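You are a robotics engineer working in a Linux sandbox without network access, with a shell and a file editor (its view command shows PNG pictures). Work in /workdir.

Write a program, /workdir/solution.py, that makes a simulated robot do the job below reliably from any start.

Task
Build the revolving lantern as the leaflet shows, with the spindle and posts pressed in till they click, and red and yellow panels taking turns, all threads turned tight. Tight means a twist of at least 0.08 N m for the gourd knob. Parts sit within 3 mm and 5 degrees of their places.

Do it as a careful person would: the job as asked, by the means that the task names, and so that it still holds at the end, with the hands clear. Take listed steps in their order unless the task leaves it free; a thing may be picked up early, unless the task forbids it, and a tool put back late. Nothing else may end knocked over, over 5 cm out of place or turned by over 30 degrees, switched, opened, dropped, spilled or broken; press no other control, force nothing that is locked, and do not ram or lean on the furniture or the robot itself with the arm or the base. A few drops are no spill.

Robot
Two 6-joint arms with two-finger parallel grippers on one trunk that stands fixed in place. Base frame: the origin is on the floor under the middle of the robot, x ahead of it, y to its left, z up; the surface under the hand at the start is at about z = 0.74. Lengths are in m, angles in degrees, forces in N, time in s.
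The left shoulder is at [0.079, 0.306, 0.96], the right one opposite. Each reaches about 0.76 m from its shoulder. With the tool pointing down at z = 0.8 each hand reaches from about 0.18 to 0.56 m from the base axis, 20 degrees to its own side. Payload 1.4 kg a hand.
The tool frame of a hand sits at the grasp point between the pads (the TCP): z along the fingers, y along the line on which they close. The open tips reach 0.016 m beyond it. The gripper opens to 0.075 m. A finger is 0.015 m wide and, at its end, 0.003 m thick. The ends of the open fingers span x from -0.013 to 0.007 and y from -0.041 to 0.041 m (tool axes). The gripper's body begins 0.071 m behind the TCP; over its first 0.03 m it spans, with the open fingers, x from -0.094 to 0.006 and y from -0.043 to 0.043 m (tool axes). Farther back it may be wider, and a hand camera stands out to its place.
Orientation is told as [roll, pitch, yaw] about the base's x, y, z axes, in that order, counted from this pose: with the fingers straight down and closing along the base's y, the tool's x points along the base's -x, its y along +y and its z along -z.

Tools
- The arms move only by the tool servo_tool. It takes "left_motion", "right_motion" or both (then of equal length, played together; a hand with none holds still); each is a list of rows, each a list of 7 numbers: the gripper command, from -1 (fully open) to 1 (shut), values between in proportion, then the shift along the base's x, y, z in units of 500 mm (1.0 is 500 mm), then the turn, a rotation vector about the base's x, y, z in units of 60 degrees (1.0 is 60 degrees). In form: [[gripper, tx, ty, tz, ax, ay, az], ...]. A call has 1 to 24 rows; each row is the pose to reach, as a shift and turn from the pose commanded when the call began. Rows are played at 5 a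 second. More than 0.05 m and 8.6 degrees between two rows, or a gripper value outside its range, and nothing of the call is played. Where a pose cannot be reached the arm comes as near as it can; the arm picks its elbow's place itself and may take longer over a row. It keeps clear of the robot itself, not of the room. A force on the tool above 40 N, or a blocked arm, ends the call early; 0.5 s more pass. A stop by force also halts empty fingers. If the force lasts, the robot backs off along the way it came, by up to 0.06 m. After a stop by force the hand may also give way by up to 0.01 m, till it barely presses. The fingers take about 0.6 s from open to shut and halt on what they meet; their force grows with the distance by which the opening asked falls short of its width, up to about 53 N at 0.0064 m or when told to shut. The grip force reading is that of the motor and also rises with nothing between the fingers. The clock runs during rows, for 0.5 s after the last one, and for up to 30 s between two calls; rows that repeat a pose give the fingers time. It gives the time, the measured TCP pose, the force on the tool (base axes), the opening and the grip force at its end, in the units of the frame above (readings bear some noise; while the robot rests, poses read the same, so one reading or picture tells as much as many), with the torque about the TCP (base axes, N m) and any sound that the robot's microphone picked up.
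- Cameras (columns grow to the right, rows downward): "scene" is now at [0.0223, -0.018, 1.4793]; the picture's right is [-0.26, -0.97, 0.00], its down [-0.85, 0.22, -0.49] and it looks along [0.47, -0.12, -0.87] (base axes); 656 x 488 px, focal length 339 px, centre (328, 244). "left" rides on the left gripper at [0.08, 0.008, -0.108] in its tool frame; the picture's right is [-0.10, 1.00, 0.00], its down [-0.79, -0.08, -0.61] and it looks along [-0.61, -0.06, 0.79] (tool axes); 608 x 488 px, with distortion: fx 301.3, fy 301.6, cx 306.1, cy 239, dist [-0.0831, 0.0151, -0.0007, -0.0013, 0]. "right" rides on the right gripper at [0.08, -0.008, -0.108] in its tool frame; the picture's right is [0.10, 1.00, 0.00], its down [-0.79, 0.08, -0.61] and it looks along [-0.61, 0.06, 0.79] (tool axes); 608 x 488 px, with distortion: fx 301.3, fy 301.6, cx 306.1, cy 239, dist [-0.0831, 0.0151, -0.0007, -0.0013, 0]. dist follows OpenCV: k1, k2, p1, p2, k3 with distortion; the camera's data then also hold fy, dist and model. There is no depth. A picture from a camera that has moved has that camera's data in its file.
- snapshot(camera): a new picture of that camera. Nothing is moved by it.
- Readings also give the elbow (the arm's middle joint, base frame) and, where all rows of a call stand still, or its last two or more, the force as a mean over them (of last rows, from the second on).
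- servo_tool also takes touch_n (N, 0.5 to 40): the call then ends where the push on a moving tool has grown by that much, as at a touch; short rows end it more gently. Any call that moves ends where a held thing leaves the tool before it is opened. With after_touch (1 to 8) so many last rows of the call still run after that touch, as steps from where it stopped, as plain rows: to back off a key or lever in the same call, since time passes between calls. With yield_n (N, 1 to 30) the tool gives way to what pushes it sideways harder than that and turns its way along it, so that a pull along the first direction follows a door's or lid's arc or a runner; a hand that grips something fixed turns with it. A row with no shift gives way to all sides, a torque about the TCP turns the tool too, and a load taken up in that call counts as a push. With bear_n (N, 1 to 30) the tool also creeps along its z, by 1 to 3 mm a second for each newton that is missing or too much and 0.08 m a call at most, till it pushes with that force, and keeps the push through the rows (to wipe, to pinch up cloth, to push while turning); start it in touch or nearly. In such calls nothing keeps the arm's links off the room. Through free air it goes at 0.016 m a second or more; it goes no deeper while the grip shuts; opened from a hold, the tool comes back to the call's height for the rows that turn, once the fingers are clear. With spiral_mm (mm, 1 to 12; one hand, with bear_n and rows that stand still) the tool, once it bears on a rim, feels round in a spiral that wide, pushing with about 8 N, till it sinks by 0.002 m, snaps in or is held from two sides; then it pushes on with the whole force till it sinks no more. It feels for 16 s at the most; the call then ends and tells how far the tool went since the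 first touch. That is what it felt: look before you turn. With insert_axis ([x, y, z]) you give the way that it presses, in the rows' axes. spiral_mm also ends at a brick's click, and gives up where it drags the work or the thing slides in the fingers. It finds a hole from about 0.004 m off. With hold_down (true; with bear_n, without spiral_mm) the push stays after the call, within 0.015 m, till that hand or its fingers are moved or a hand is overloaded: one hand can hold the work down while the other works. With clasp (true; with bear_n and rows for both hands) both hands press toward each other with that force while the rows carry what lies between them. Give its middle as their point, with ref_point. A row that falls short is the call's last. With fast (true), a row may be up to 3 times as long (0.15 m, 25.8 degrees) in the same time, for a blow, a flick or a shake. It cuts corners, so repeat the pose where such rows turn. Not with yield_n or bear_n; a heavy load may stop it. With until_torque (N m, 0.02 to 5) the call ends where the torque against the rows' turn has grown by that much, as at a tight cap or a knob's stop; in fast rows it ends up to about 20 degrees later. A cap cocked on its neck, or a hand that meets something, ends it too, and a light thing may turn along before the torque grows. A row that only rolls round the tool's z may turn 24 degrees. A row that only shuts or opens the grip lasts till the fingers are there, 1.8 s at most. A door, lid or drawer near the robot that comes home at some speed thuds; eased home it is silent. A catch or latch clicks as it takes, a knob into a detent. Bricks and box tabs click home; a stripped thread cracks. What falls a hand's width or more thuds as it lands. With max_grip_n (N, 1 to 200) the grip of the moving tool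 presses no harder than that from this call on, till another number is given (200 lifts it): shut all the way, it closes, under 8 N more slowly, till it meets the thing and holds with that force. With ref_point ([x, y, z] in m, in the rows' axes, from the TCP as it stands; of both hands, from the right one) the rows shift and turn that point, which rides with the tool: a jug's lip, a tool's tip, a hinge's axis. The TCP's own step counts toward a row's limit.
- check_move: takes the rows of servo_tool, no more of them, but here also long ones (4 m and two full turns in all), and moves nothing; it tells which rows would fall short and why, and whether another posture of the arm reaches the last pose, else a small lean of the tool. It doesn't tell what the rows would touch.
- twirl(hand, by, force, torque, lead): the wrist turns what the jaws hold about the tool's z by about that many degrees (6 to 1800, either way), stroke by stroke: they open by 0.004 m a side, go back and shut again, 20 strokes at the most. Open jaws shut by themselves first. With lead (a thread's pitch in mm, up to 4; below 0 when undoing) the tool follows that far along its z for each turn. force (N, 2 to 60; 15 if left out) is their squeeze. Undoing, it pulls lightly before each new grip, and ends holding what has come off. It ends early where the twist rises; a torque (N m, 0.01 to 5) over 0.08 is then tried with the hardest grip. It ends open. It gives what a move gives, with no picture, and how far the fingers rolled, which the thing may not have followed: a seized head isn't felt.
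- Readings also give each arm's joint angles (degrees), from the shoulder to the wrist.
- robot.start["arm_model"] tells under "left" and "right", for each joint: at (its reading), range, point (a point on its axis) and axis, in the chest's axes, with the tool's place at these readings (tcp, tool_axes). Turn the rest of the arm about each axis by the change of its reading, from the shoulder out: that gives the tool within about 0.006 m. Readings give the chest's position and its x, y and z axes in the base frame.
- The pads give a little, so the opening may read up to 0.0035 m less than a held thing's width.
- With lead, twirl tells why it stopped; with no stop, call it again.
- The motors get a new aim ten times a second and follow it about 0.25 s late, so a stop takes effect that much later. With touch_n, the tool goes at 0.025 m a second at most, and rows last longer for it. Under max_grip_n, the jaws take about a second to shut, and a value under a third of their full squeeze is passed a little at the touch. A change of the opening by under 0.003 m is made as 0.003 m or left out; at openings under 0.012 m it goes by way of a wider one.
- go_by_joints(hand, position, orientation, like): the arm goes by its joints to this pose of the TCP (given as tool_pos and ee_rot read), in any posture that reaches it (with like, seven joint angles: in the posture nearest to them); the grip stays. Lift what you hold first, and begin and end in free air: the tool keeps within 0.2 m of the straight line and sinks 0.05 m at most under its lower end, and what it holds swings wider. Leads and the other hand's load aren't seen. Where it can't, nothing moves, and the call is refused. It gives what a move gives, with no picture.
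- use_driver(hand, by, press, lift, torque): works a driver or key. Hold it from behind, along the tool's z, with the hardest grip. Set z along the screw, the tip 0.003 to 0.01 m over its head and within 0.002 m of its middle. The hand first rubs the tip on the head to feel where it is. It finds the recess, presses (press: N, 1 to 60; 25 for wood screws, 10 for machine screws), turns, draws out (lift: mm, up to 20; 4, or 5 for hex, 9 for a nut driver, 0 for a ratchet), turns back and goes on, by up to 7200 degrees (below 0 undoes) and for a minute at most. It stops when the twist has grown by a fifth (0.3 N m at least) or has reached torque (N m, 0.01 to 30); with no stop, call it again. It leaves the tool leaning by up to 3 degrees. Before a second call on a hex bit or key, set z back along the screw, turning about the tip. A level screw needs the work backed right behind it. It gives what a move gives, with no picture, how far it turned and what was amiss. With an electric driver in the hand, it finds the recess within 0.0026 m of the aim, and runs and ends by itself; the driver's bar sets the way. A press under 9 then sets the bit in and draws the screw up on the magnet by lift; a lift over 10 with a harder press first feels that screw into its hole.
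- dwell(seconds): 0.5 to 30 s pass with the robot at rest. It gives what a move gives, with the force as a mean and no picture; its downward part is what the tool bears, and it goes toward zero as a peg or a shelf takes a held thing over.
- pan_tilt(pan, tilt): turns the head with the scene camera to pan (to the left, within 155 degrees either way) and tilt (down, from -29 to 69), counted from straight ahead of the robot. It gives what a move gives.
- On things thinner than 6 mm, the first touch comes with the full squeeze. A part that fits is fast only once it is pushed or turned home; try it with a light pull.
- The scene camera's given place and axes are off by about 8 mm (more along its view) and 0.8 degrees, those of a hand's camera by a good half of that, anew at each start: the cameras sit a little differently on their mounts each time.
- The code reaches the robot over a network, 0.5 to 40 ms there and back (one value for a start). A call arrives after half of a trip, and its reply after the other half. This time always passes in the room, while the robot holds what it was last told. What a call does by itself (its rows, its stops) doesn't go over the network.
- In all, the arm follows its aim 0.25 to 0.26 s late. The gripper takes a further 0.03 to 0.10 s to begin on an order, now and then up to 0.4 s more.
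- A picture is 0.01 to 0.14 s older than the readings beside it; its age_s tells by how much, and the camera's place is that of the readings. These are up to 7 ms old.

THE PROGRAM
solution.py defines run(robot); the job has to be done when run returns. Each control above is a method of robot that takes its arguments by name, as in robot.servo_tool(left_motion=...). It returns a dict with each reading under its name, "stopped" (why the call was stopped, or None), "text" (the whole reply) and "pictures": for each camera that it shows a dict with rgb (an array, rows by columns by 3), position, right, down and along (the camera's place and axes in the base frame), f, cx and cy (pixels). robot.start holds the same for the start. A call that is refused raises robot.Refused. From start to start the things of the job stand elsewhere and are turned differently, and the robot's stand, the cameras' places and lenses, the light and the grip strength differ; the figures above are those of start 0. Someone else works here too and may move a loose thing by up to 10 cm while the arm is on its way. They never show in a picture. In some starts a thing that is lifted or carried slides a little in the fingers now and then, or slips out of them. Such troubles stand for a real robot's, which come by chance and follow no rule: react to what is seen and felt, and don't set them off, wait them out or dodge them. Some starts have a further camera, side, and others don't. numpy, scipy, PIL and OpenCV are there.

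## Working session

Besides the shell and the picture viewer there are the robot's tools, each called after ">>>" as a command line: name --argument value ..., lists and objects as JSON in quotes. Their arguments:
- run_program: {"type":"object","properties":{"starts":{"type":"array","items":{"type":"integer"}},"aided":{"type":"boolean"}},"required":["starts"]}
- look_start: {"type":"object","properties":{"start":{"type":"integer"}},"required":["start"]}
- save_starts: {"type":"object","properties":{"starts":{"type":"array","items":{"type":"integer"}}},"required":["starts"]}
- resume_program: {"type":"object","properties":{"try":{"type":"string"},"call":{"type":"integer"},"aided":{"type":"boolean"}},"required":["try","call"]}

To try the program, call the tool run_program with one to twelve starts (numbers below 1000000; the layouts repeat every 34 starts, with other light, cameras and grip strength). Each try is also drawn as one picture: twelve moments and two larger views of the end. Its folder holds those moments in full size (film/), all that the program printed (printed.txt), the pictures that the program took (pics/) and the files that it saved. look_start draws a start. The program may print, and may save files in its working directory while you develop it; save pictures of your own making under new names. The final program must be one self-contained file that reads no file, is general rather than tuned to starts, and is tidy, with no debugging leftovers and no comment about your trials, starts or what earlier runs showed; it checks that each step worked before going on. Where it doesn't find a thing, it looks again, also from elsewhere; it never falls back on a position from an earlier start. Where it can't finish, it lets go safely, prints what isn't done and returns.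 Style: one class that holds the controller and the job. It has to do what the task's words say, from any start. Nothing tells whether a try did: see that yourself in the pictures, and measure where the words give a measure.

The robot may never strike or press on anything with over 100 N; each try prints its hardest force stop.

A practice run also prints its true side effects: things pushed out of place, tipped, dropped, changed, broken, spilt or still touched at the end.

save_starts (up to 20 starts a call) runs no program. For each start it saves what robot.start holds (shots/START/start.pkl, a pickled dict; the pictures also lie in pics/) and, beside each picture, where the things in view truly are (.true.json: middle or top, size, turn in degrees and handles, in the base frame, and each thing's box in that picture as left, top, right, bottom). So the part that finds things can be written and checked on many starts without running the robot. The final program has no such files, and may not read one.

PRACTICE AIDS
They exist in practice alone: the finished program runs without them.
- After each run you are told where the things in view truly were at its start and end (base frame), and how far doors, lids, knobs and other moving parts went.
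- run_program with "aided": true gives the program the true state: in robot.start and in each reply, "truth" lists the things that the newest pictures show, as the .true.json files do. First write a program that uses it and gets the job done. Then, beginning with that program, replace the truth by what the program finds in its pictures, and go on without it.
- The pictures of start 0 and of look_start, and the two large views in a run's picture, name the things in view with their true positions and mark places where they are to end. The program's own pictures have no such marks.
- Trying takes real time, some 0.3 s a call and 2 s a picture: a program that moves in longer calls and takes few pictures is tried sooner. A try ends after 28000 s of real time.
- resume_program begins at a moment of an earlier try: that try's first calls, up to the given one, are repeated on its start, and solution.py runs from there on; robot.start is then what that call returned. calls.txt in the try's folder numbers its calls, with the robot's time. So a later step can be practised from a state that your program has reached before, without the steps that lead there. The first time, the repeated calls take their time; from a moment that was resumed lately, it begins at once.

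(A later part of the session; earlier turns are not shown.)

```bash
cd /workdir; grep -n "TROUBLE\|SLID" runs/032_start382/log.txt | cut -c1-200; echo; grep -B60 -A25 -m1 "TROUBLE" runs/032_start382/log.txt | cut -c1-200
```

```text
580:SLID crown [  2.6    0.     4.53   0.   -20.25   0.  ]
632:TROUBLE the crown does not go in ['mount', 'enter']
640:TROUBLE the left hand was stopped on its way ['mount', 'fetch', 'put_back', 'set_down', 'travel', 'try_travel']
648:TROUBLE the left hand was stopped on its way ['mount', 'fetch', 'put_back', 'set_down', 'travel', 'try_travel']
655:TROUBLE the left hand was stopped on its way ['mount', 'fetch', 'put_back', 'set_down', 'travel', 'try_travel']
658:TROUBLE the left hand was stopped on its way ['mount', 'fetch', 'put_back', 'set_down', 'travel', 'try_travel']
661:TROUBLE the left hand was stopped on its way ['mount', 'fetch', 'put_back', 'set_down', 'travel', 'try_travel']
665:TROUBLE the left hand was stopped on its way ['put_back', 'set_down', 'travel', 'try_travel']
668:TROUBLE the left hand was stopped on its way ['put_back', 'set_down', 'travel', 'try_travel']

  #469 t491.6  l 2rows g56 d[ -0.3  -0.1 -36.3] r[-0.2  0.   0.2] -> [258.5 233.7 772.6] F[0.1, -0.2, 1.8] M[0.0, 0.05, -0.06] w55.8  
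LOOK #470 left 0.32s tool[-0.17 -0.01 -0.63  0.   -0.1  -0.  ]  all 0.85 crown:0.84/1323(0.5) postrack:0.93/245(0.2)
  #471 t492.7  l 1rows g56 d[ 0.4  0.8 -4. ] r[ 0.2  0.2 -0.2] -> [257.6 234.8 768.3] F[0.2, -0.6, 0.5] M[-0.02, 0.03, 0.01] w55.8  
  #472 t493.4  l 1rows g56 d[1.1 0.  0.2] r[-0.2 -0.1 -0.3] -> [258.4 235.4 768.5] F[-3.5, -0.4, 1.3] M[0.01, -0.03, 0.02] w55.8  
  #473 t494.5  l 1rows g0 d[0. 0. 0.] r[0. 0. 0.] -> [258.9 235.3 768.7] F[-0.9, -1.7, 0.1] M[0.08, -0.09, 0.06] w28.8  
  #474 t495.6  l 3rows g0 d[ 0.6  0.2 29.9] r[-0.  0.  0.] -> [257.4 236.9 797.2] F[-0.6, -0.2, -1.5] M[0.04, 0.01, 0.01] w28.8  
  #475 t497.9  r 8rows g75 d[-204.   -26.6  115.3] r[  9.7 -16.7 -34.8] -> [ 170.1 -140.1 1043.5] F[0.4, 0.8, -0.3] M[-0.01, -0.02, 0.03] w75.0  
  #476 t501.9  l 17rows g0 d[  58.5 -297.6  177.5] r[-1.2  0.1  9.5] -> [322.4 -59.2 979.4] F[0.8, 0.4, 0.2] M[0.05, -0.01, -0.12] w28.5  
SLID crown [  2.6    0.     4.53   0.   -20.25   0.  ]
LOOK #478 left 2.02s tool[-0.58  1.09  0.09 -0.07 -0.14 -0.16] grip[  2.49  -0.07   4.66   1.06 -20.18  -3.77] all 0.72 base:0.55/152(1.7) crown:0.74/1607(8.9) postrack:0.99/82(1.9) panelrack:0.88/228
  #479 t505.0  l 6rows g0 d[ -3.1  -1.5 -17.5] r[18.7  8.7 -3.4] -> [322.7 -62.  971.5] F[1.1, 0.0, 0.4] M[0.07, -0.07, -0.09] w28.5  {'left hand out of reach, approached as far as the arm can': 'row 
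LOOK #481 left 2.19s tool[-0.27  0.24 -0.11  0.   -0.02 -0.09] grip[ 0.05  0.01 -0.04 -0.03  0.01 -0.04] all 0.68 base:0.58/166(0.1) crown:0.69/1742(0.4) postrack:0.99/82(0.8) panelrack:0.88/217(0.3)
  #482 t508.0  l 3rows g0 d[ -7.1   0.7 -15.9] r[15.2  7.7 -2. ] -> [322.5 -61.1 969.3] F[1.5, -1.0, -0.6] M[0.06, -0.01, -0.1] w28.5  {'left hand out of reach, approached as far as the arm can': 'row
  #483 t508.9  l 3rows g0 d[ -6.9  -0.2 -13.7] r[14.7  7.6 -2.1] -> [322.6 -61.4 966.2] F[-4.8, 8.1, -5.0] M[-0.04, -0.06, -0.09] w28.5  {'left hand out of reach, approached as far as the arm can': 'r
  #484 t509.6  l 3rows g0 d[ -7.    0.1 -10.6] r[14.4  7.5 -2. ] -> [323.1 -61.7 967. ] F[5.3, -7.0, 2.6] M[0.12, -0.01, -0.11] w28.5  {'left hand out of reach, approached as far as the arm can': 'row
  #485 t510.4  l 3rows g0 d[ -7.5   0.4 -11.4] r[14.6  7.6 -2. ] -> [322.9 -61.7 966.1] F[0.0, 1.3, -1.4] M[0.01, -0.06, -0.13] w28.5  {'left hand out of reach, approached as far as the arm can': 'row
  #486 t512.3  l 24rows g0 d[ -6.9   0.2 -21.6] r[13.4  7.1 -1.9] -> [321.7 -62.1 964.1] F[3.0, -3.0, 2.9] M[0.2, -0.05, -0.11] w28.5  {'left hand out of reach, approached as far as the arm can': 'row
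rel crown [  2.42 -13.05  28.15 -15.81   3.96   1.49] seen 0.69
  #487 t514.0  l 24rows g0 d[ -5.8   0.5 -23.4] r[13.2  7.2 -1.5] -> [321.  -63.6 960.1] F[4.5, -4.0, 3.0] M[0.21, -0.01, -0.14] w28.5  {'left hand out of reach, approached as far as the arm can': 'ro
rel crown [  1.03 -13.71  24.14 -15.96   3.76   0.97] seen 0.69
  #488 t514.8  l 5rows g0 d[-5.4  2.4 -0.5] r[14.3  8.1 -1.1] -> [321.  -63.8 959.5] F[2.4, -3.0, 2.7] M[0.18, -0.02, -0.14] w28.5  {'left hand out of reach, approached as far as the arm can': 'row 1 
LOOK #490 left 2.16s tool[-1.11  0.18 -0.11 -0.04 -0.26 -0.05] grip[ 0.05 -0.09 -0.02 -0.62  3.02  0.31] all 0.68 base:0.52/160(0.7) crown:0.71/1844(0.5) postrack:0.99/80(0.2) panelrack:0.92/207(0.2)
  #491 t517.7  l 2rows g0 d[-6.4  4.4 -3.5] r[11.2  7.3 -0.9] -> [321.  -64.1 958.9] F[3.5, -3.7, 3.4] M[0.24, -0.02, -0.08] w28.5  {'left hand out of reach, approached as far as the arm can': 'row 1 
  #492 t518.4  l 2rows g0 d[-6.4  4.7 -2.9] r[11.4  7.3 -0.9] -> [320.5 -64.4 957.9] F[0.3, 1.8, 0.6] M[0.15, -0.04, -0.18] w28.5  {'left hand out of reach, approached as far as the arm can': 'row 1 (
  #493 t519.1  l 2rows g0 d[-5.9  5.  -1.9] r[11.5  7.5 -0.9] -> [320.1 -64.8 957.8] F[5.8, -7.9, 5.6] M[0.26, -0.09, -0.16] w28.5  {'left hand out of reach, approached as far as the arm can': 'row 1 
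  #494 t519.9  l 2rows g0 d[-5.5  5.4 -1.8] r[11.5  7.4 -0.7] -> [320.7 -64.5 957.4] F[3.2, -4.1, 2.9] M[0.19, -0.12, -0.13] w28.5  {'left hand out of reach, approached as far as the arm can': 'row 1 
  #495 t522.0  l 22rows g0 d[ -6.2   4.8 -14.3] r[11.4  7.3 -0.7] -> [320.3 -65.9 953.2] F[5.2, -5.3, 5.1] M[-0.13, 0.1, -0.17] w28.5  {'left hand out of reach, approached as far as the arm can': 'row
rel crown [ -0.81 -15.33  16.94 -13.38   2.23   0.32] seen 0.71
  #496 t524.1  l 22rows g0 d[ -5.8   6.2 -14.1] r[11.4  7.5 -0.5] -> [319.8 -65.8 952.7] F[0.3, -0.2, 3.6] M[-0.17, 0.05, -0.16] w28.5  {'left hand out of reach, approached as far as the arm can': 'ro
rel crown [ -1.14 -14.97  16.47 -13.56   2.3    0.21] seen 0.71
  #497 t524.9  l 4rows g0 d[-4.2  7.2  7.3] r[11.6  7.6 -0.4] -> [319.8 -65.6 952.8] F[4.2, -4.6, 7.0] M[0.19, 0.12, -0.1] w28.5  {'left hand out of reach, approached as far as the arm can': 'row 1 (r
LOOK #499 left 2.06s tool[-0.58  0.09 -0.49 -0.03 -0.19 -0.06] grip[-0.15 -0.03 -0.06 -0.47  4.41  0.58] all 0.67 base:0.54/158(0.7) crown:0.71/1888(1.4) postrack:0.99/81(0.7) panelrack:0.91/214(0.8)
  #500 t527.7  l 2rows g0 d[-5.1  8.5  3.4] r[7.7 6.2 0. ] -> [319.8 -65.7 952.8] F[4.3, -3.1, 6.1] M[-0.17, 0.13, -0.14] w28.5  {'left hand out of reach, approached as far as the arm can': 'row 1 (ro
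  #501 t528.5  l 2rows g0 d[-5.1  8.6  3.4] r[7.6 6.2 0. ] -> [319.7 -65.4 952.2] F[1.0, 2.4, 3.1] M[-0.27, 0.11, -0.08] w28.5  {'left hand out of reach, approached as far as the arm can': 'row 1 (row
  #502 t529.2  l 2rows g0 d[-5.   8.3  4. ] r[7.7 6.3 0. ] -> [319.7 -65.4 952.5] F[4.5, -5.6, 7.0] M[0.05, 0.18, -0.04] w28.5  {'left hand out of reach, approached as far as the arm can': 'row 1 (row
  #503 t529.9  l 2rows g0 d[-5.   8.3  3.7] r[7.8 6.3 0. ] -> [319.5 -64.6 952.9] F[5.0, -6.1, 6.8] M[0.18, 0.11, -0.15] w28.5  {'left hand out of reach, approached as far as the arm can': 'row 1 (row
  #504 t531.9  l 17rows g0 d[-4.9  7.2 -9.7] r[8.1 6.5 0. ] -> [319.6 -64.2 952. ] F[2.2, -1.2, 6.6] M[0.07, 0.11, -0.03] w28.5  {'left hand out of reach, approached as far as the arm can': 'row 7 (ro
rel crown [  0.05 -13.29  15.97 -10.29   0.79  -0.15] seen 0.71
  #505 t534.0  l 17rows g0 d[ -5.1   6.7 -12.7] r[8.2 6.5 0. ] -> [319.4 -64.6 951.4] F[4.8, -5.5, 10.3] M[0.08, 0.18, -0.11] w28.5  {'left hand out of reach, approached as far as the arm can': 'row 8
rel crown [ -0.46 -13.52  15.37 -10.54   0.97  -0.25] seen 0.71
  #506 t534.7  l 3rows g0 d[-6.7  7.   8.8] r[8.5 6.6 0.1] -> [319.2 -64.6 951. ] F[2.3, 1.0, 9.1] M[-0.31, 0.23, -0.15] w28.5  {'left hand out of reach, approached as far as the arm can': 'row 1 (row
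LOOK #508 left 1.96s tool[-0.93  0.24 -1.33 -0.06 -0.22 -0.07] grip[-0.17  0.01 -0.03  0.    1.48 -0.1 ] all 0.68 base:0.48/149(1.0) crown:0.72/1893(1.4) postrack:0.97/80(0.8) panelrack:0.89/216(1.5)
  #509 t537.4  l 2rows g0 d[-7.5  8.5  4.9] r[7.4 6.  0.1] -> [319.5 -64.5 950.8] F[1.0, 0.3, 9.0] M[-0.26, 0.1, -0.07] w28.5  {'left hand out of reach, approached as far as the arm can': 'row 1 (row 
  #510 t538.2  l 2rows g0 d[-7.8  8.4  5.1] r[7.6 6.  0.1] -> [319.  -64.4 950.9] F[2.7, -2.5, 10.5] M[0.06, 0.2, -0.13] w28.5  {'left hand out of reach, approached as far as the arm can': 'row 1 (row
  #511 t538.9  l 2rows g0 d[-7.3  8.3  5. ] r[7.7 6.  0.1] -> [319.  -64.7 950.6] F[3.5, -1.7, 10.1] M[-0.27, 0.15, -0.17] w28.5  {'left hand out of reach, approached as far as the arm can': 'row 1 (r
  #512 t539.6  l 2rows g0 d[-7.3  8.6  5.3] r[7.7 5.9 0.1] -> [318.9 -64.1 950.9] F[5.7, -5.6, 12.0] M[0.1, 0.24, -0.16] w28.5  {'left hand out of reach, approached as far as the arm can': 'row 1 (row
  #513 t541.5  l 16rows g0 d[-7.4  7.7 -8.6] r[7.9 6.  0.1] -> [318.9 -64.2 950.3] F[4.8, -5.8, 14.7] M[0.12, 0.23, -0.12] w28.5  {'left hand out of reach, approached as far as the arm can': 'row 7 (r
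rel crown [ -1.07 -14.35  15.7  -10.07   1.19  -0.34] seen 0.72
  #514 t543.9  l 16rows g0 d[ -7.5   7.8 -12.2] r[8.2 6.1 0.2] -> [317.7 -63.4 948.3] F[8.0, -8.2, 16.5] M[-0.03, 0.43, -0.2] w28.5  {'left hand out of reach, approached as far as the arm can': 'row 8
rel crown [ -1.45 -12.8   13.66  -9.9    1.35  -0.36] seen 0.72
  #515 t544.6  l 3rows g0 d[-4.5  5.9 11.6] r[8.3 5.9 0.2] -> [317.7 -63.1 948.1] F[6.6, -5.7, 17.0] M[-0.09, 0.47, -0.09] w28.5  {'left hand out of reach, approached as far as the arm can': 'row 1 (r
LOOK #517 left 1.81s tool[-1.43  0.42 -1.85 -0.07 -0.28 -0.06] grip[-0.34  0.06  0.02  0.19  1.95 -0.13] all 0.67 base:0.48/146(1.4) crown:0.74/1878(2.1) postrack:0.99/79(0.9) panelrack:0.88/214(1.6)
  #518 t547.2  l 2rows g0 d[-6.3  7.3  6.5] r[6.8 4.9 0.3] -> [317.7 -63.1 948. ] F[5.5, -5.2, 13.9] M[-0.08, 0.35, -0.17] w28.5  {'left hand out of reach, approached as far as the arm can': 'row 1 (r
  #519 t547.9  l 2rows g0 d[-6.3  7.3  6.6] r[6.8 4.9 0.3] -> [317.5 -62.9 947.9] F[7.2, -5.7, 17.4] M[-0.13, 0.46, -0.12] w28.5  {'left hand out of reach, approached as far as the arm can': 'row 1 (r
  #520 t548.6  l 2rows g0 d[-6.1  7.1  6.7] r[6.9 4.9 0.2] -> [317.5 -62.8 947.8] F[5.8, -6.4, 17.0] M[-0.1, 0.39, -0.12] w28.5  {'left hand out of reach, approached as far as the arm can': 'row 1 (ro
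  #521 t549.4  l 2rows g0 d[-6.1  7.   6.8] r[6.9 4.8 0.2] -> [317.4 -62.5 947.7] F[5.8, -4.8, 16.5] M[-0.11, 0.43, -0.11] w28.5  {'left hand out of reach, approached as far as the arm can': 'row 1 (r
  #522 t551.5  l 14rows g0 d[-6.4  6.7 -7. ] r[7.1 5.1 0.2] -> [317.3 -62.2 946.7] F[7.0, -7.2, 19.0] M[-0.08, 0.33, -0.16] w28.5  {'left hand out of reach, approached as far as the arm can': 'row 8 (
rel crown [ -0.95 -13.86  14.06  -8.88   1.27  -0.3 ] seen 0.74
  #523 t553.6  l 15rows g0 d[ -6.4   6.4 -10.3] r[7.4 5.2 0.2] -> [317.1 -62.2 945.8] F[7.9, -6.3, 22.6] M[-0.11, 0.34, -0.2] w28.5  {'left hand out of reach, approached as far as the arm can': 'row 8
rel crown [ -1.11 -13.72  13.14  -8.96   1.3   -0.4 ] seen 0.74
TROUBLE the crown does not go in ['mount', 'enter']
=== MARK trouble call 523 t 553.6
  #524 t554.3  l 2rows g0 d[ 0.1  0.8 35.4] r[ 0.1  0.1 -0. ] -> [317.  -62.1 945.9] F[7.1, -6.0, 21.4] M[-0.14, 0.39, -0.22] w28.5  {'left hand out of reach, approached as far as the arm can': 'row 1
  #525 t555.1  l 2rows g0 d[ 0.1  0.8 35.4] r[ 0.1  0.1 -0. ] -> [317.  -61.9 945.9] F[6.9, -6.4, 20.0] M[-0.17, 0.41, -0.22] w28.8  {'left hand out of reach, approached as far as the arm can': 'row 1
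  #526 t555.8  l 2rows g0 d[ 0.1  0.8 35.2] r[ 0.1  0.1 -0. ] -> [317.  -61.7 946.1] F[7.9, -6.7, 18.8] M[-0.21, 0.38, -0.13] w28.8  {'left hand out of reach, approached as far as the arm can': 'row 1
  #527 t556.5  l 2rows g0 d[ 0.1  0.8 35.2] r[ 0.1  0.1 -0. ] -> [317.6 -59.9 946. ] F[8.0, -6.6, 19.0] M[-0.27, 0.37, -0.12] w28.8  {'left hand out of reach, approached as far as the arm can': 'row 1
  #528 t557.2  l 2rows g0 d[-0.   0.9 35. ] r[ 0.2  0.1 -0. ] -> [317.4 -59.5 946.2] F[8.0, -6.7, 18.1] M[-0.2, 0.33, -0.08] w28.8  {'left hand out of reach, approached as far as the arm can': 'row 1 
  #529 t558.0  l 16rows g0 d[ -58.9  293.8 -143.6] r[ 8.6  4.3 -9.9] -> [314.6 -56.3 948.3] F[7.9, -7.2, 14.8] M[-0.31, 0.25, 0.05] w28.8  {'left hand out of reach, approached as far as the arm can': 
TROUBLE the left hand was stopped on its way ['mount', 'fetch', 'put_back', 'set_down', 'travel', 'try_travel']
=== MARK trouble call 529 t 558.0
  #530 t558.8  l 2rows g0 d[-0.1  1.  34.6] r[ 0.2  0.1 -0.1] -> [314.3 -54.2 948.7] F[7.6, -7.0, 13.9] M[-0.47, 0.17, 0.15] w28.8  {'left hand out of reach, approached as far as the arm can': 'row 1 
  #531 t559.5  l 2rows g0 d[-0.1  1.  34.6] r[ 0.2  0.1 -0.1] -> [313.5 -53.6 949.3] F[9.0, -7.1, 13.4] M[-0.46, 0.21, 0.08] w28.8  {'left hand out of reach, approached as far as the arm can': 'row 1 
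  #532 t560.2  l 2rows g0 d[-0.1  1.  34.6] r[ 0.2  0.1 -0.1] -> [311.9 -51.7 950.1] F[6.8, -6.1, 14.4] M[-0.43, 0.17, 0.07] w28.8  {'left hand out of reach, approached as far as the arm can': 'row 1 
  #533 t561.0  l 2rows g0 d[-0.1  1.  34.6] r[ 0.2  0.1 -0.1] -> [309.9 -49.2 951.8] F[7.5, -7.1, 14.3] M[-0.49, 0.24, 0.13] w28.8  {'left hand out of reach, approached as far as the arm can': 'row 1 
  #534 t561.7  l 2rows g0 d[-0.2  1.  34.5] r[ 0.2  0.1 -0.1] -> [305.8 -43.8 953.5] F[8.1, -9.3, 14.8] M[-0.36, 0.09, 0.22] w28.8  {'left hand out of reach, approached as far as the arm can': 'row 1 
  #535 t562.5  l 16rows g0 d[ -47.3  278.1 -150.9] r[  7.    3.8 -10.3] -> [297.7 -36.2 958.9] F[5.8, -6.0, 13.3] M[-0.31, -0.06, 0.21] w28.8  {'left hand out of reach, approached as far as the arm ca
TROUBLE the left hand was stopped on its way ['mount', 'fetch', 'put_back', 'set_down', 'travel', 'try_travel']
=== MARK trouble call 535 t 562.5
  #536 t563.2  l 2rows g0 d[-0.2  1.  34.6] r[ 0.2  0.1 -0.1] -> [294.2 -32.7 960.6] F[5.1, -6.8, 13.1] M[-0.3, -0.09, 0.2] w28.8  {'left hand out of reach, approached as far as the arm can': 'row 1 (
  #537 t564.0  l 2rows g0 d[-0.2  1.1 34.5] r[ 0.2  0.1 -0.1] -> [291.7 -30.1 961.6] F[5.5, -6.3, 12.7] M[-0.26, -0.17, 0.21] w28.8  {'left hand out of reach, approached as far as the arm can': 'row 1
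  #538 t564.7  l 2rows g0 d[-0.2  1.1 34.6] r[ 0.2  0.1 -0.1] -> [288.6 -27.1 962.8] F[4.7, -6.4, 12.7] M[-0.2, -0.29, 0.16] w28.8  {'left hand out of reach, approached as far as the arm can': 'row 1 
  #539 t565.4  l 2rows g0 d[-0.1  1.  34.7] r[ 0.2  0.1 -0.1] -> [286.  -24.9 963.2] F[5.7, -9.1, 13.5] M[-0.09, -0.28, 0.1] w28.8  {'left hand out of reach, approached as far as the arm can': 'row 1 
  #540 t568.0  l 13rows g0 d[ -27.5  259.2 -160.6] r[ 3.5  3.2 -8.1] -> [275.3 239.4 894.4] F[-1.4, -3.1, 1.9] M[0.1, -0.09, -0.2] w28.8  {'stopped': 'stopped in row 11 (left hand): the force on the t
TROUBLE the left hand was stopped on its way ['mount', 'fetch', 'put_back', 'set_down', 'travel', 'try_travel']
=== MARK trouble call 540 t 568.0
  #541 t569.1  l 4rows g0 d[-16.8  -5.1 -91.8] r[-6.   0.3  3. ] -> [272.5 238.7 890. ] F[-0.3, 0.3, 0.3] M[-0.06, -0.05, 0.1] w28.8  {'stopped': 'stopped in row 3 (left hand): the force on the tool p
```

```bash
cd /workdir; cat src/a_head.py; cat src/e_arm.py
```

```text
"""Builds the revolving lantern: spindle, candle ring, rotor, posts, panels, crown and knob.

The arms' readings are only roughly true, so every grasp and every fit is steered by the
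cameras: solid models of the parts and of the fingers are fitted to the edges in the pictures.
"""
from itertools import accumulate, permutations
from types import SimpleNamespace as Record

import cv2
import numpy as np
from scipy.linalg import block_diag
from scipy.ndimage import maximum_filter
from scipy.sparse.csgraph import dijkstra
from scipy.spatial.transform import Rotation

TABLE = 0.74
MM = 1e-3
DEG = np.pi / 180
UP = np.array([0.0, 0.0, 1.0])
SIDE = {"left": 1, "right": -1}


# ---------------------------------------------------------------- poses

def shift(x=0.0, y=0.0, z=0.0):
    """The pose of a shift. Like most helpers here, it also takes arrays of values."""
    offsets = np.stack(np.broadcast_arrays(x, y, z), -1)
    pose = np.tile(np.eye(4), offsets.shape[:-1] + (1, 1))
    pose[..., :3, 3] = offsets
    return pose


def turn(x=0.0, y=0.0, z=0.0):
    """The pose of a rotation vector, given in degrees."""
    vectors = np.stack(np.broadcast_arrays(x, y, z), -1) * DEG
    pose = np.tile(np.eye(4), vectors.shape[:-1] + (1, 1))
    matrices = Rotation.from_rotvec(vectors.reshape(-1, 3)).as_matrix()
    pose[..., :3, :3] = matrices.reshape(vectors.shape + (3,))
    return pose


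def inverse(pose):
    return np.linalg.inv(pose)


def carry(pose, points):
    """Points that are given in a pose's own axes, in the axes of its parent."""
    moved = np.asarray(points) @ np.swapaxes(pose[..., :3, :3], -1, -2)
    return moved + (pose[:3, 3] if pose.ndim == 2 else pose[..., None, :3, 3])


def from_twist(twist):
    return shift(*twist.T[:3]) @ turn(*(twist.T[3:] / DEG))


def to_twist(pose):
    return np.r_[pose[:3, 3], Rotation.from_matrix(pose[:3, :3]).as_rotvec()]


def step_between(start, end):
    """The shift (m) and the turn (degrees) from one pose to another, in the base's axes."""
    rotation = Rotation.from_matrix(end[:3, :3] @ start[:3, :3].T)
    return np.array([end[:3, 3] - start[:3, 3], rotation.as_rotvec() / DEG])


def stepped(pose, step):
    return shift(*(pose[:3, 3] + step[0])) @ turn(*step[1]) @ shift(*-pose[:3, 3]) @ pose


def blend(start, end, shares):
    """Poses on the straight way between two poses."""
    offset, rotation = step_between(start, end)
    poses = turn(*np.multiply.outer(rotation, shares)) @ start
    poses[..., :3, 3] = start[:3, 3] + np.multiply.outer(shares, offset)
    return poses


def heading(pose):
    """Where the pose's x axis points, in degrees about the vertical."""
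    return np.arctan2(pose[..., 1, 0], pose[..., 0, 0]) / DEG


def lean(pose):
    """The angle between the pose's z axis and the vertical, in degrees."""
    return np.arccos(np.clip(pose[..., 2, 2], -1, 1)) / DEG


def wrap(angle, period=360):
    return (angle + period / 2) % period - period / 2


def spread(place, angle):
    """Six standard deviations from millimetres and degrees (one or three values each)."""
    return np.r_[np.broadcast_to(place, 3) * MM, np.broadcast_to(angle, 3) * DEG]


def doubt_of(place, angle):
    return np.diag(spread(place, angle) ** 2)


def grid(*values):
    """Every combination of these values, as one flat array for each."""
    return [axis.ravel() for axis in np.meshgrid(*map(np.atleast_1d, values), indexing="ij")]


FINGERS_DOWN = turn(y=180)


def tool_pose(point, yaw=0.0, pitch=0.0):
    """A hand at a point; a negative pitch points its fingers ahead along the yaw."""
    return shift(*point) @ turn(z=yaw) @ turn(y=pitch) @ FINGERS_DOWN


# ---------------------------------------------------------------- the arms

JOINT_LOW = np.array([-148, -88, 25, -88, 2, -118.0])
JOINT_HIGH = np.array([173, 118, 175, 88, 178, 118.0])
JOINT_STIFFNESS = np.array([80, 80, 80, 10, 10, 10.0])
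FULL_OPENING = 0.075
TOOL_NOISE = doubt_of(0.6, 0.1)
IN_GRIP = doubt_of([2.0, 0.3, 2.0], [0.4, 2.0, 0.4])
ROUND_IN_GRIP = doubt_of([2.0, 0.3, 2.0], 0.3)

# How a load may have moved in the fingers: its drop (mm) and its tilt, with the doubt that is left.
SLIDES = ([(drop, 0, doubt_of([3, 0.4, 3], [0.5, 2, 0.5])) for drop in range(0, 26, 5)]
          + [(drop, tilt, doubt_of([5, 0.5, 5], [1, 5, 1])) for drop in (0, 9, 18) for tilt in (-9, 9)])

# Sections of a finger, from its root to its end: z, then its span in x and in y outside the gap.
FINGER = np.array([[-62, -60, 7.3, 5.2, 22.1], [-52, -74.3, 7.3, 5.2, 22.1],
                   [-9.3, -24.2, 4.7, -0.2, 7.3], [15.5, -6.8, 5.1, 0, 2.9]])

# Balls (x, y, z, radius) that fill the gripper's body, its motor and its camera.
HAND_BALLS = np.array(
    [(x, y, -85, 16) for x in (-80, -62, -44, -26, -8) for y in (-31, -10, 10, 31)]
    + [(-44, 0, -118, 34), (-44, 0, -152, 34), (12, 0, -132, 16), (36, 0, -132, 16),
       (60, 0, -132, 16), (90, 0, -122, 31)]) * MM
HAND_HULL = hull(60, 55, -190, -35, 0, shift(-44 * MM))


def links(hand, joints):
    """The frames of the arm's foot, of its links and of its tool, as the readings have them."""
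    side, angles = SIDE[hand], joints.T
    return list(accumulate([
        shift(0.06 + 0 * angles[0], 0.3 * side, 0.92),
        turn(z=-side * angles[0]) @ shift(0.02, 0, 0.04),
        turn(y=angles[1]) @ shift(0, 0, 0.264),
        turn(y=angles[2] - 90) @ shift(0.245, 0, 0.06),
        turn(y=angles[3] - 90) @ shift(0, 0, -0.074),
        turn(x=side * (angles[4] - 90)),
        turn(z=side * angles[5]) @ shift(-0.044, 0, -0.1663) @ FINGERS_DOWN], np.matmul))


def solve(hand, poses):
    """The joint angles for tool poses; a pose that is too far leaves the elbow straight."""
    side, upper, fore = SIDE[hand], 0.264, np.hypot(0.245, 0.06)
    wrist = poses @ FINGERS_DOWN @ shift(0.044, 0, 0.1663)
    x, y, z = (wrist[..., :3, 3] - (0.06, 0.3 * side, 0.96)).T
    swing = np.arctan2(y, x)
    axes = turn(z=-swing / DEG) @ wrist
    tilt = np.arctan2(axes[..., 0, 2], axes[..., 2, 2])
    out, up = np.hypot(x, y) - 0.02 + 0.074 * np.sin(tilt), z + 0.074 * np.cos(tilt)
    bend = np.arccos(np.clip((out ** 2 + up ** 2 - upper ** 2 - fore ** 2) / (2 * upper * fore), -1, 1))
    shoulder = np.arctan2(out, up) - np.arctan2(fore * np.sin(bend), upper + fore * np.cos(bend))
    elbow = bend + np.arctan2(0.06, 0.245)
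    return np.stack([-side * swing, shoulder, elbow, tilt - shoulder - elbow + np.pi,
                     np.pi / 2 - side * np.arcsin(np.clip(axes[..., 1, 2], -1, 1)),
                     side * np.arctan2(axes[..., 1, 0], axes[..., 1, 1])], -1) / DEG


def joint_margin(joints):
    return np.minimum(joints - JOINT_LOW, JOINT_HIGH - joints).min(-1)


def outreach(joints):
    """How far (m) the wrist stands out ahead of the shoulder."""
    frames = links("left", joints)
    return (inverse(frames[1]) @ frames[4])[..., 0, 3]


def pushing(hand, joints, force):
    """The joint angles to command so that the soft arm, held back at these, presses down with a force."""
    heights = np.stack([links(hand, joints + nudge)[-1][..., 2, 3] for nudge in 0.01 * np.eye(7, 6)], -1)
    levers = (heights[..., :6] - heights[..., 6:]) / (0.01 * DEG)
    return joints - force * levers / JOINT_STIFFNESS / DEG


def error_rows(hand, joints):
    """How the tool's true pose leaves its reading with each unknown fault of the arm.

    The faults, each scaled to a standard deviation of one, are offsets of the joints, errors
    that vary round the joints, and small misplacements of the foot, the links and the tool.
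    """
    frames = links(hand, joints)
    relative = inverse(frames[-1]) @ np.array(frames)
    axes = relative[..., :3, :3]
    twists = np.zeros(axes.shape[:-2] + (6, 6))
    twists[..., :3, :3] = twists[..., 3:, 3:] = axes
    twists[..., :3, 3:] = np.cross(relative[..., :3, 3:], axes, axis=-2)
    turns = np.stack([twists[k, ..., axis] for k, axis in enumerate((5, 4, 4, 4, 3, 5))], -1) * DEG
    angles = joints[..., None, :] * DEG
    return np.concatenate(
        [turns * size for size in ((1, 1, 1, 2.7, 2.5, 3), 0.35 * np.sin(angles), 0.35 * np.cos(angles),
                                   0.12 * np.sin(2 * angles), 0.12 * np.cos(2 * angles))]
        + [twists[0] * spread(10, 0.8), twists[6] * spread(0.8, 0.15)]
        + [twist * spread(0.7, 0.12) for twist in twists[1:6]], -1)


def read_pose(reply, hand):
    pose = shift(*reply[hand + "_tool_pos"])
    pose[:3, :3] = Rotation.from_euler("xyz", reply[hand + "_ee_rot"], degrees=True).as_matrix()
    return pose @ FINGERS_DOWN


def finger_solids(opening):
    solids = [solid("finger", rectangle(-94, 8, -46, 46), -110, -60, traced=False)]
    gap = opening / 2 / MM
    for side in (1, -1):
        outlines = [rectangle(x0, x1, *sorted([side * (gap + y0), side * (gap + y1)]))
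                    for _, x0, x1, y0, y1 in FINGER]
        solids += [solid("finger", outlines[k], FINGER[k, 0], FINGER[k + 1, 0], outlines[k + 1],
                         traced=k > 0) for k in range(3)]
    return solids


def hand_balls(opening):
    """Balls (x, y, z, radius) that fill the hand, in the tool's axes."""
    balls = [(-80, opening / 2 / MM + 19, -58, 12)]
    for z in (14, 8, 1, -7, -16, -27, -40, -54):
        x0, x1, y0, y1 = (np.interp(z, FINGER[:, 0], column) for column in FINGER.T[1:])
        radius = (y1 - y0) / 2
        balls += [(x, side * (opening / 2 / MM + y0 + radius), z, radius) for side in (1, -1)
                  for x in np.linspace(x0 + radius, x1 - radius, 3 if z > -5 else 5)]
    return np.r_[np.array(balls) * MM, HAND_BALLS]


def make_arm(hand, start):
    """What is known of an arm: its readings, its true pose, its faults and its camera."""
    read = read_pose(start, hand)
    tool = frame(read.copy())
    mount = inverse(read) @ camera_pose(start["pictures"][hand])
    return Record(name=hand, tool=tool, mount=mount, grip=frame(np.eye(4), tool, doubt=IN_GRIP),
                  eye=frame(mount.copy(), tool, doubt=doubt_of([3, 3, 6], 0.45)),
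                  read=read, command=read, sag=np.zeros((2, 3)), joints=solve(hand, read),
                  width=FULL_OPENING, opening=FULL_OPENING, load=None, plan=None,
                  faults=np.zeros(72), fault_doubt=np.eye(72),
                  remainder=np.zeros(6), looked_at=np.zeros(6))


def misreading(arm, joints):
    """The twist from the tool's reading to its true pose; near the last look it is known best."""
    nearness = np.exp(-(((joints - arm.looked_at) / 30) ** 2).sum(-1, keepdims=True))
    return error_rows(arm.name, joints) @ arm.faults + nearness * arm.remainder


def true_pose(arm, joints):
    return links(arm.name, joints)[-1] @ from_twist(misreading(arm, joints))


def reading_for(arm, poses):
    """What the tool reads when it truly stands at these poses."""
    reads = poses
    for _ in range(2):
        reads = poses @ inverse(from_twist(misreading(arm, solve(arm.name, reads))))
    return reads


def joints_for(arm, poses):
    return solve(arm.name, reading_for(arm, poses))


def set_reading(arm, read):
    arm.read, arm.joints = read, solve(arm.name, read)
    rows = error_rows(arm.name, arm.joints)
    arm.tool.pose = true_pose(arm, arm.joints)
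    arm.tool.doubt = rows @ arm.fault_doubt @ rows.T + TOOL_NOISE


def play_of(arm):
    """The further doubt of the tool's pose if the joints have fallen through their backlash."""
    rows = error_rows(arm.name, arm.joints)[:, :6]
    return 0.4 * rows @ rows.T


def learn_faults(arm, covariance):
    """Updates the arm's faults from the tool's pose as a fit has left it, with its covariance."""
    rows, twist = error_rows(arm.name, arm.joints), to_twist(inverse(arm.read) @ arm.tool.pose)
    gain = arm.fault_doubt @ rows.T @ inverse(arm.tool.doubt)
    arm.faults = arm.faults + gain @ (twist - rows @ arm.faults)
    arm.fault_doubt = arm.fault_doubt - 0.9 * gain @ (arm.tool.doubt - covariance) @ gain.T
    arm.remainder, arm.looked_at = twist - rows @ arm.faults, arm.joints


# ---------------------------------------------------------------- keeping clear

def hulls_of(things):
    """The things' hulls as they stand now, each with its bounding box in the base frame."""
    hulls = []
    for thing in things:
        for part in thing.hulls:
            pose = placed(thing) @ part.pose
            extent = abs(pose[:3, :3]) @ (part.half + (part.radius, part.radius, 0))
            hulls.append(Record(pose=pose, half=part.half, radius=part.radius,
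                                low=pose[:3, 3] - extent, high=pose[:3, 3] + extent))
    return hulls


def arm_balls(arm, joints, opening, load=None):
    """Balls that fill forearm, wrist and hand at these joint angles, and the skin of the load."""
    frames = links(arm.name, joints)
    balls = hand_balls(opening)
    if load is not None:
        skin = carry(arm.grip.pose @ load.pose, load.skin)
        balls = np.r_[balls, np.c_[skin, np.zeros(len(skin))]]
    centres = [carry(frames[3], [[-0.18, 0, 0], [-0.12, 0, 0], [-0.06, 0, 0], [0, 0, 0]]),
               carry(frames[4], [[0, 0, 0], [0.05, 0, 0]]),
               carry(true_pose(arm, joints), balls[:, :3])]
    return np.concatenate(centres, -2), np.r_[np.full(6, 0.05), balls[:, 3]]


def arm_hulls(arm, joints):
    """Coarse hulls round an arm, for the other one to keep clear of."""
    frames = links(arm.name, joints)
    spots = [(frames[2], (0, 0, -0.13), 80), (frames[2], (0, 0, 0), 85), (frames[3], (-0.16, 0, 0), 80),
             (frames[3], (-0.08, 0, 0), 80), (frames[3], (0, 0, 0), 90), (frames[4], (0.025, 0, 0), 105),
             (frames[6], (-0.04, 0, -0.1), 95), (frames[6], (-0.02, 0, -0.03), 75),
             (frames[6], (0.08, 0, -0.125), 65)]
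    return hulls_of(Record(parent=None, pose=shift(*carry(pose, point)), hulls=[hull(0, 0, -size, size, size)])
                    for pose, point, size in spots)


def gaps_to(hulls, centres, radii, far=0.04):
    """The distance of each ball from the nearest hull, up to far."""
    points, sizes = centres.reshape(-1, 3), np.broadcast_to(radii, centres.shape[:-1]).ravel()
    low, high = (points.T - sizes - far).copy(), (points.T + sizes + far).copy()
    gaps = np.full(len(points), far)
    for part in hulls:
        near = np.flatnonzero(((low < part.high[:, None]) & (high > part.low[:, None])).all(0))
        if len(near):
            x, y, z = (abs((points[near] - part.pose[:3, 3]) @ part.pose[:3, :3]) - part.half).T
            flat = np.hypot(x.clip(0), y.clip(0)) + np.maximum(x, y).clip(max=0) - part.radius
            distance = np.hypot(flat.clip(0), z.clip(0)) + np.maximum(flat, z).clip(max=0)
            gaps[near] = np.minimum(gaps[near], distance - sizes[near])
    return gaps.reshape(centres.shape[:-1])


def trunk_room(hand, joints, opening):
    """How far the hand stays from the trunk going by the readings, as the robot's own guard does."""
    balls, trunk = hand_balls(opening), Record(parent=None, pose=np.eye(4), hulls=KINDS["trunk"][1][:1])
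    centres = carry(links(hand, joints)[-1], balls[:, :3])
    return gaps_to(hulls_of([trunk]), centres, balls[:, 3].clip(max=0.018)).min(-1)


def clearance(arm, joints, hulls, opening, load=None):
    """How far the arm and its load stay from the hulls and the table at these joint angles."""
    centres, radii = arm_balls(arm, joints, opening, load)
    gaps = np.minimum(gaps_to(hulls, centres, radii), centres[..., 2] - radii - TABLE)
    return np.minimum(gaps.min(-1), trunk_room(arm.name, joints, opening))


def joint_distance(start, end):
    """Roughly how far (m) the farthest part of the hand goes between two sets of joint angles."""
    return np.linalg.norm((end - start) * DEG * (0.45, 0.4, 0.4, 0.3, 0.25, 0.15), axis=-1)


def find_route(arm, goal, hulls, opening):
    """Joint angles by which the arm gets to the goal with room to spare, or None."""
    ends = np.array([arm.joints, goal])
    at_ends = clearance(arm, ends, hulls, opening, arm.load).clip(max=0.008) - 0.002

    def spare_room(joints):
        away = (joint_distance(ends, joints[:, None]) - 0.04).clip(0)
        needed = (at_ends + 0.2 * away).min(1).clip(max=0.022)
        return clearance(arm, joints, hulls, opening, arm.load) - needed

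    def is_free(start, end):
        return spare_room(np.linspace(start, end, int(joint_distance(start, end) / 0.014) + 2)).min() > 0

    if is_free(*ends):
        return ends
    generator = np.random.default_rng(0)
    lifts = shift(z=np.array([0.02, 0.04, 0.07, 0.11, 0.16, 0.21]))
    extra = np.concatenate([solve(arm.name, lifts @ links(arm.name, end)[-1]) for end in ends])
    for size in (0.5, 1.0, 1.6):
        shares = generator.uniform(-0.2, 1.2, (50, 1)).clip(0, 1)
        scatter = generator.normal((0, -16, -12, 6, 0, 0), (14, 14, 14, 18, 8, 25), (50, 6))
        extra = np.r_[extra, ends[0] + shares * (goal - ends[0]) + size * scatter]
        extra = extra[(joint_margin(extra) > 3) & (outreach(extra) > 0.09) & (spare_room(extra) > 0)]
        nodes = np.r_[ends, extra]
        crowding = 3 - clearance(arm, nodes, hulls, opening, arm.load) / 0.016
        costs = joint_distance(nodes, nodes[:, None]) * np.maximum(crowding, crowding[:, None]) + 0.02
        costs[0, 1] = costs[1, 0] = np.inf
        checked = set()
        for _ in range(300):
            total, following = dijkstra(costs, indices=1, return_predecessors=True)
            if not np.isfinite(total[0]):
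                break
            route = [0]
            while route[-1] != 1:
                route.append(following[route[-1]])
            for leg in zip(route, route[1:]):
                if leg not in checked and not is_free(*nodes[list(leg)]):
                    costs[leg] = costs[leg[::-1]] = np.inf
                    break
                checked.add(leg)
            else:
                return nodes[route]
    return None


def as_rows(arm, commands):
    """The servo's argument that takes the arm through these commanded poses, with its jaws as set."""
    steps = [step_between(arm.command, pose) for pose in commands]
    rows = [[1 - 2 * arm.opening / FULL_OPENING, *(offset / 0.5), *(rotation / 60)] for offset, rotation in steps]
    return {arm.name + "_motion": np.array(rows).tolist()}


def in_steps(poses, pace=1.0):
    """Thins out a dense row of poses to steps that the servo takes, easing into the last one."""
    lengths = np.linalg.norm(np.diff(poses[:, :3, 3], axis=0), axis=1)
    angles = Rotation.from_matrix(poses[1:, :3, :3] @ np.swapaxes(poses[:-1, :3, :3], 1, 2)).magnitude()
    effort = np.r_[0, np.cumsum(np.maximum(lengths / 0.046, angles / DEG / 8) + 1e-9)] / pace
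    marks = np.interp(np.linspace(0, effort[-1], int(effort[-1]) + 2)[1:], effort, np.arange(len(poses)))
    before = np.minimum(marks.astype(int), len(poses) - 2)
    return [blend(poses[k], poses[k + 1], mark - k) for k, mark in zip(before, marks)]
```

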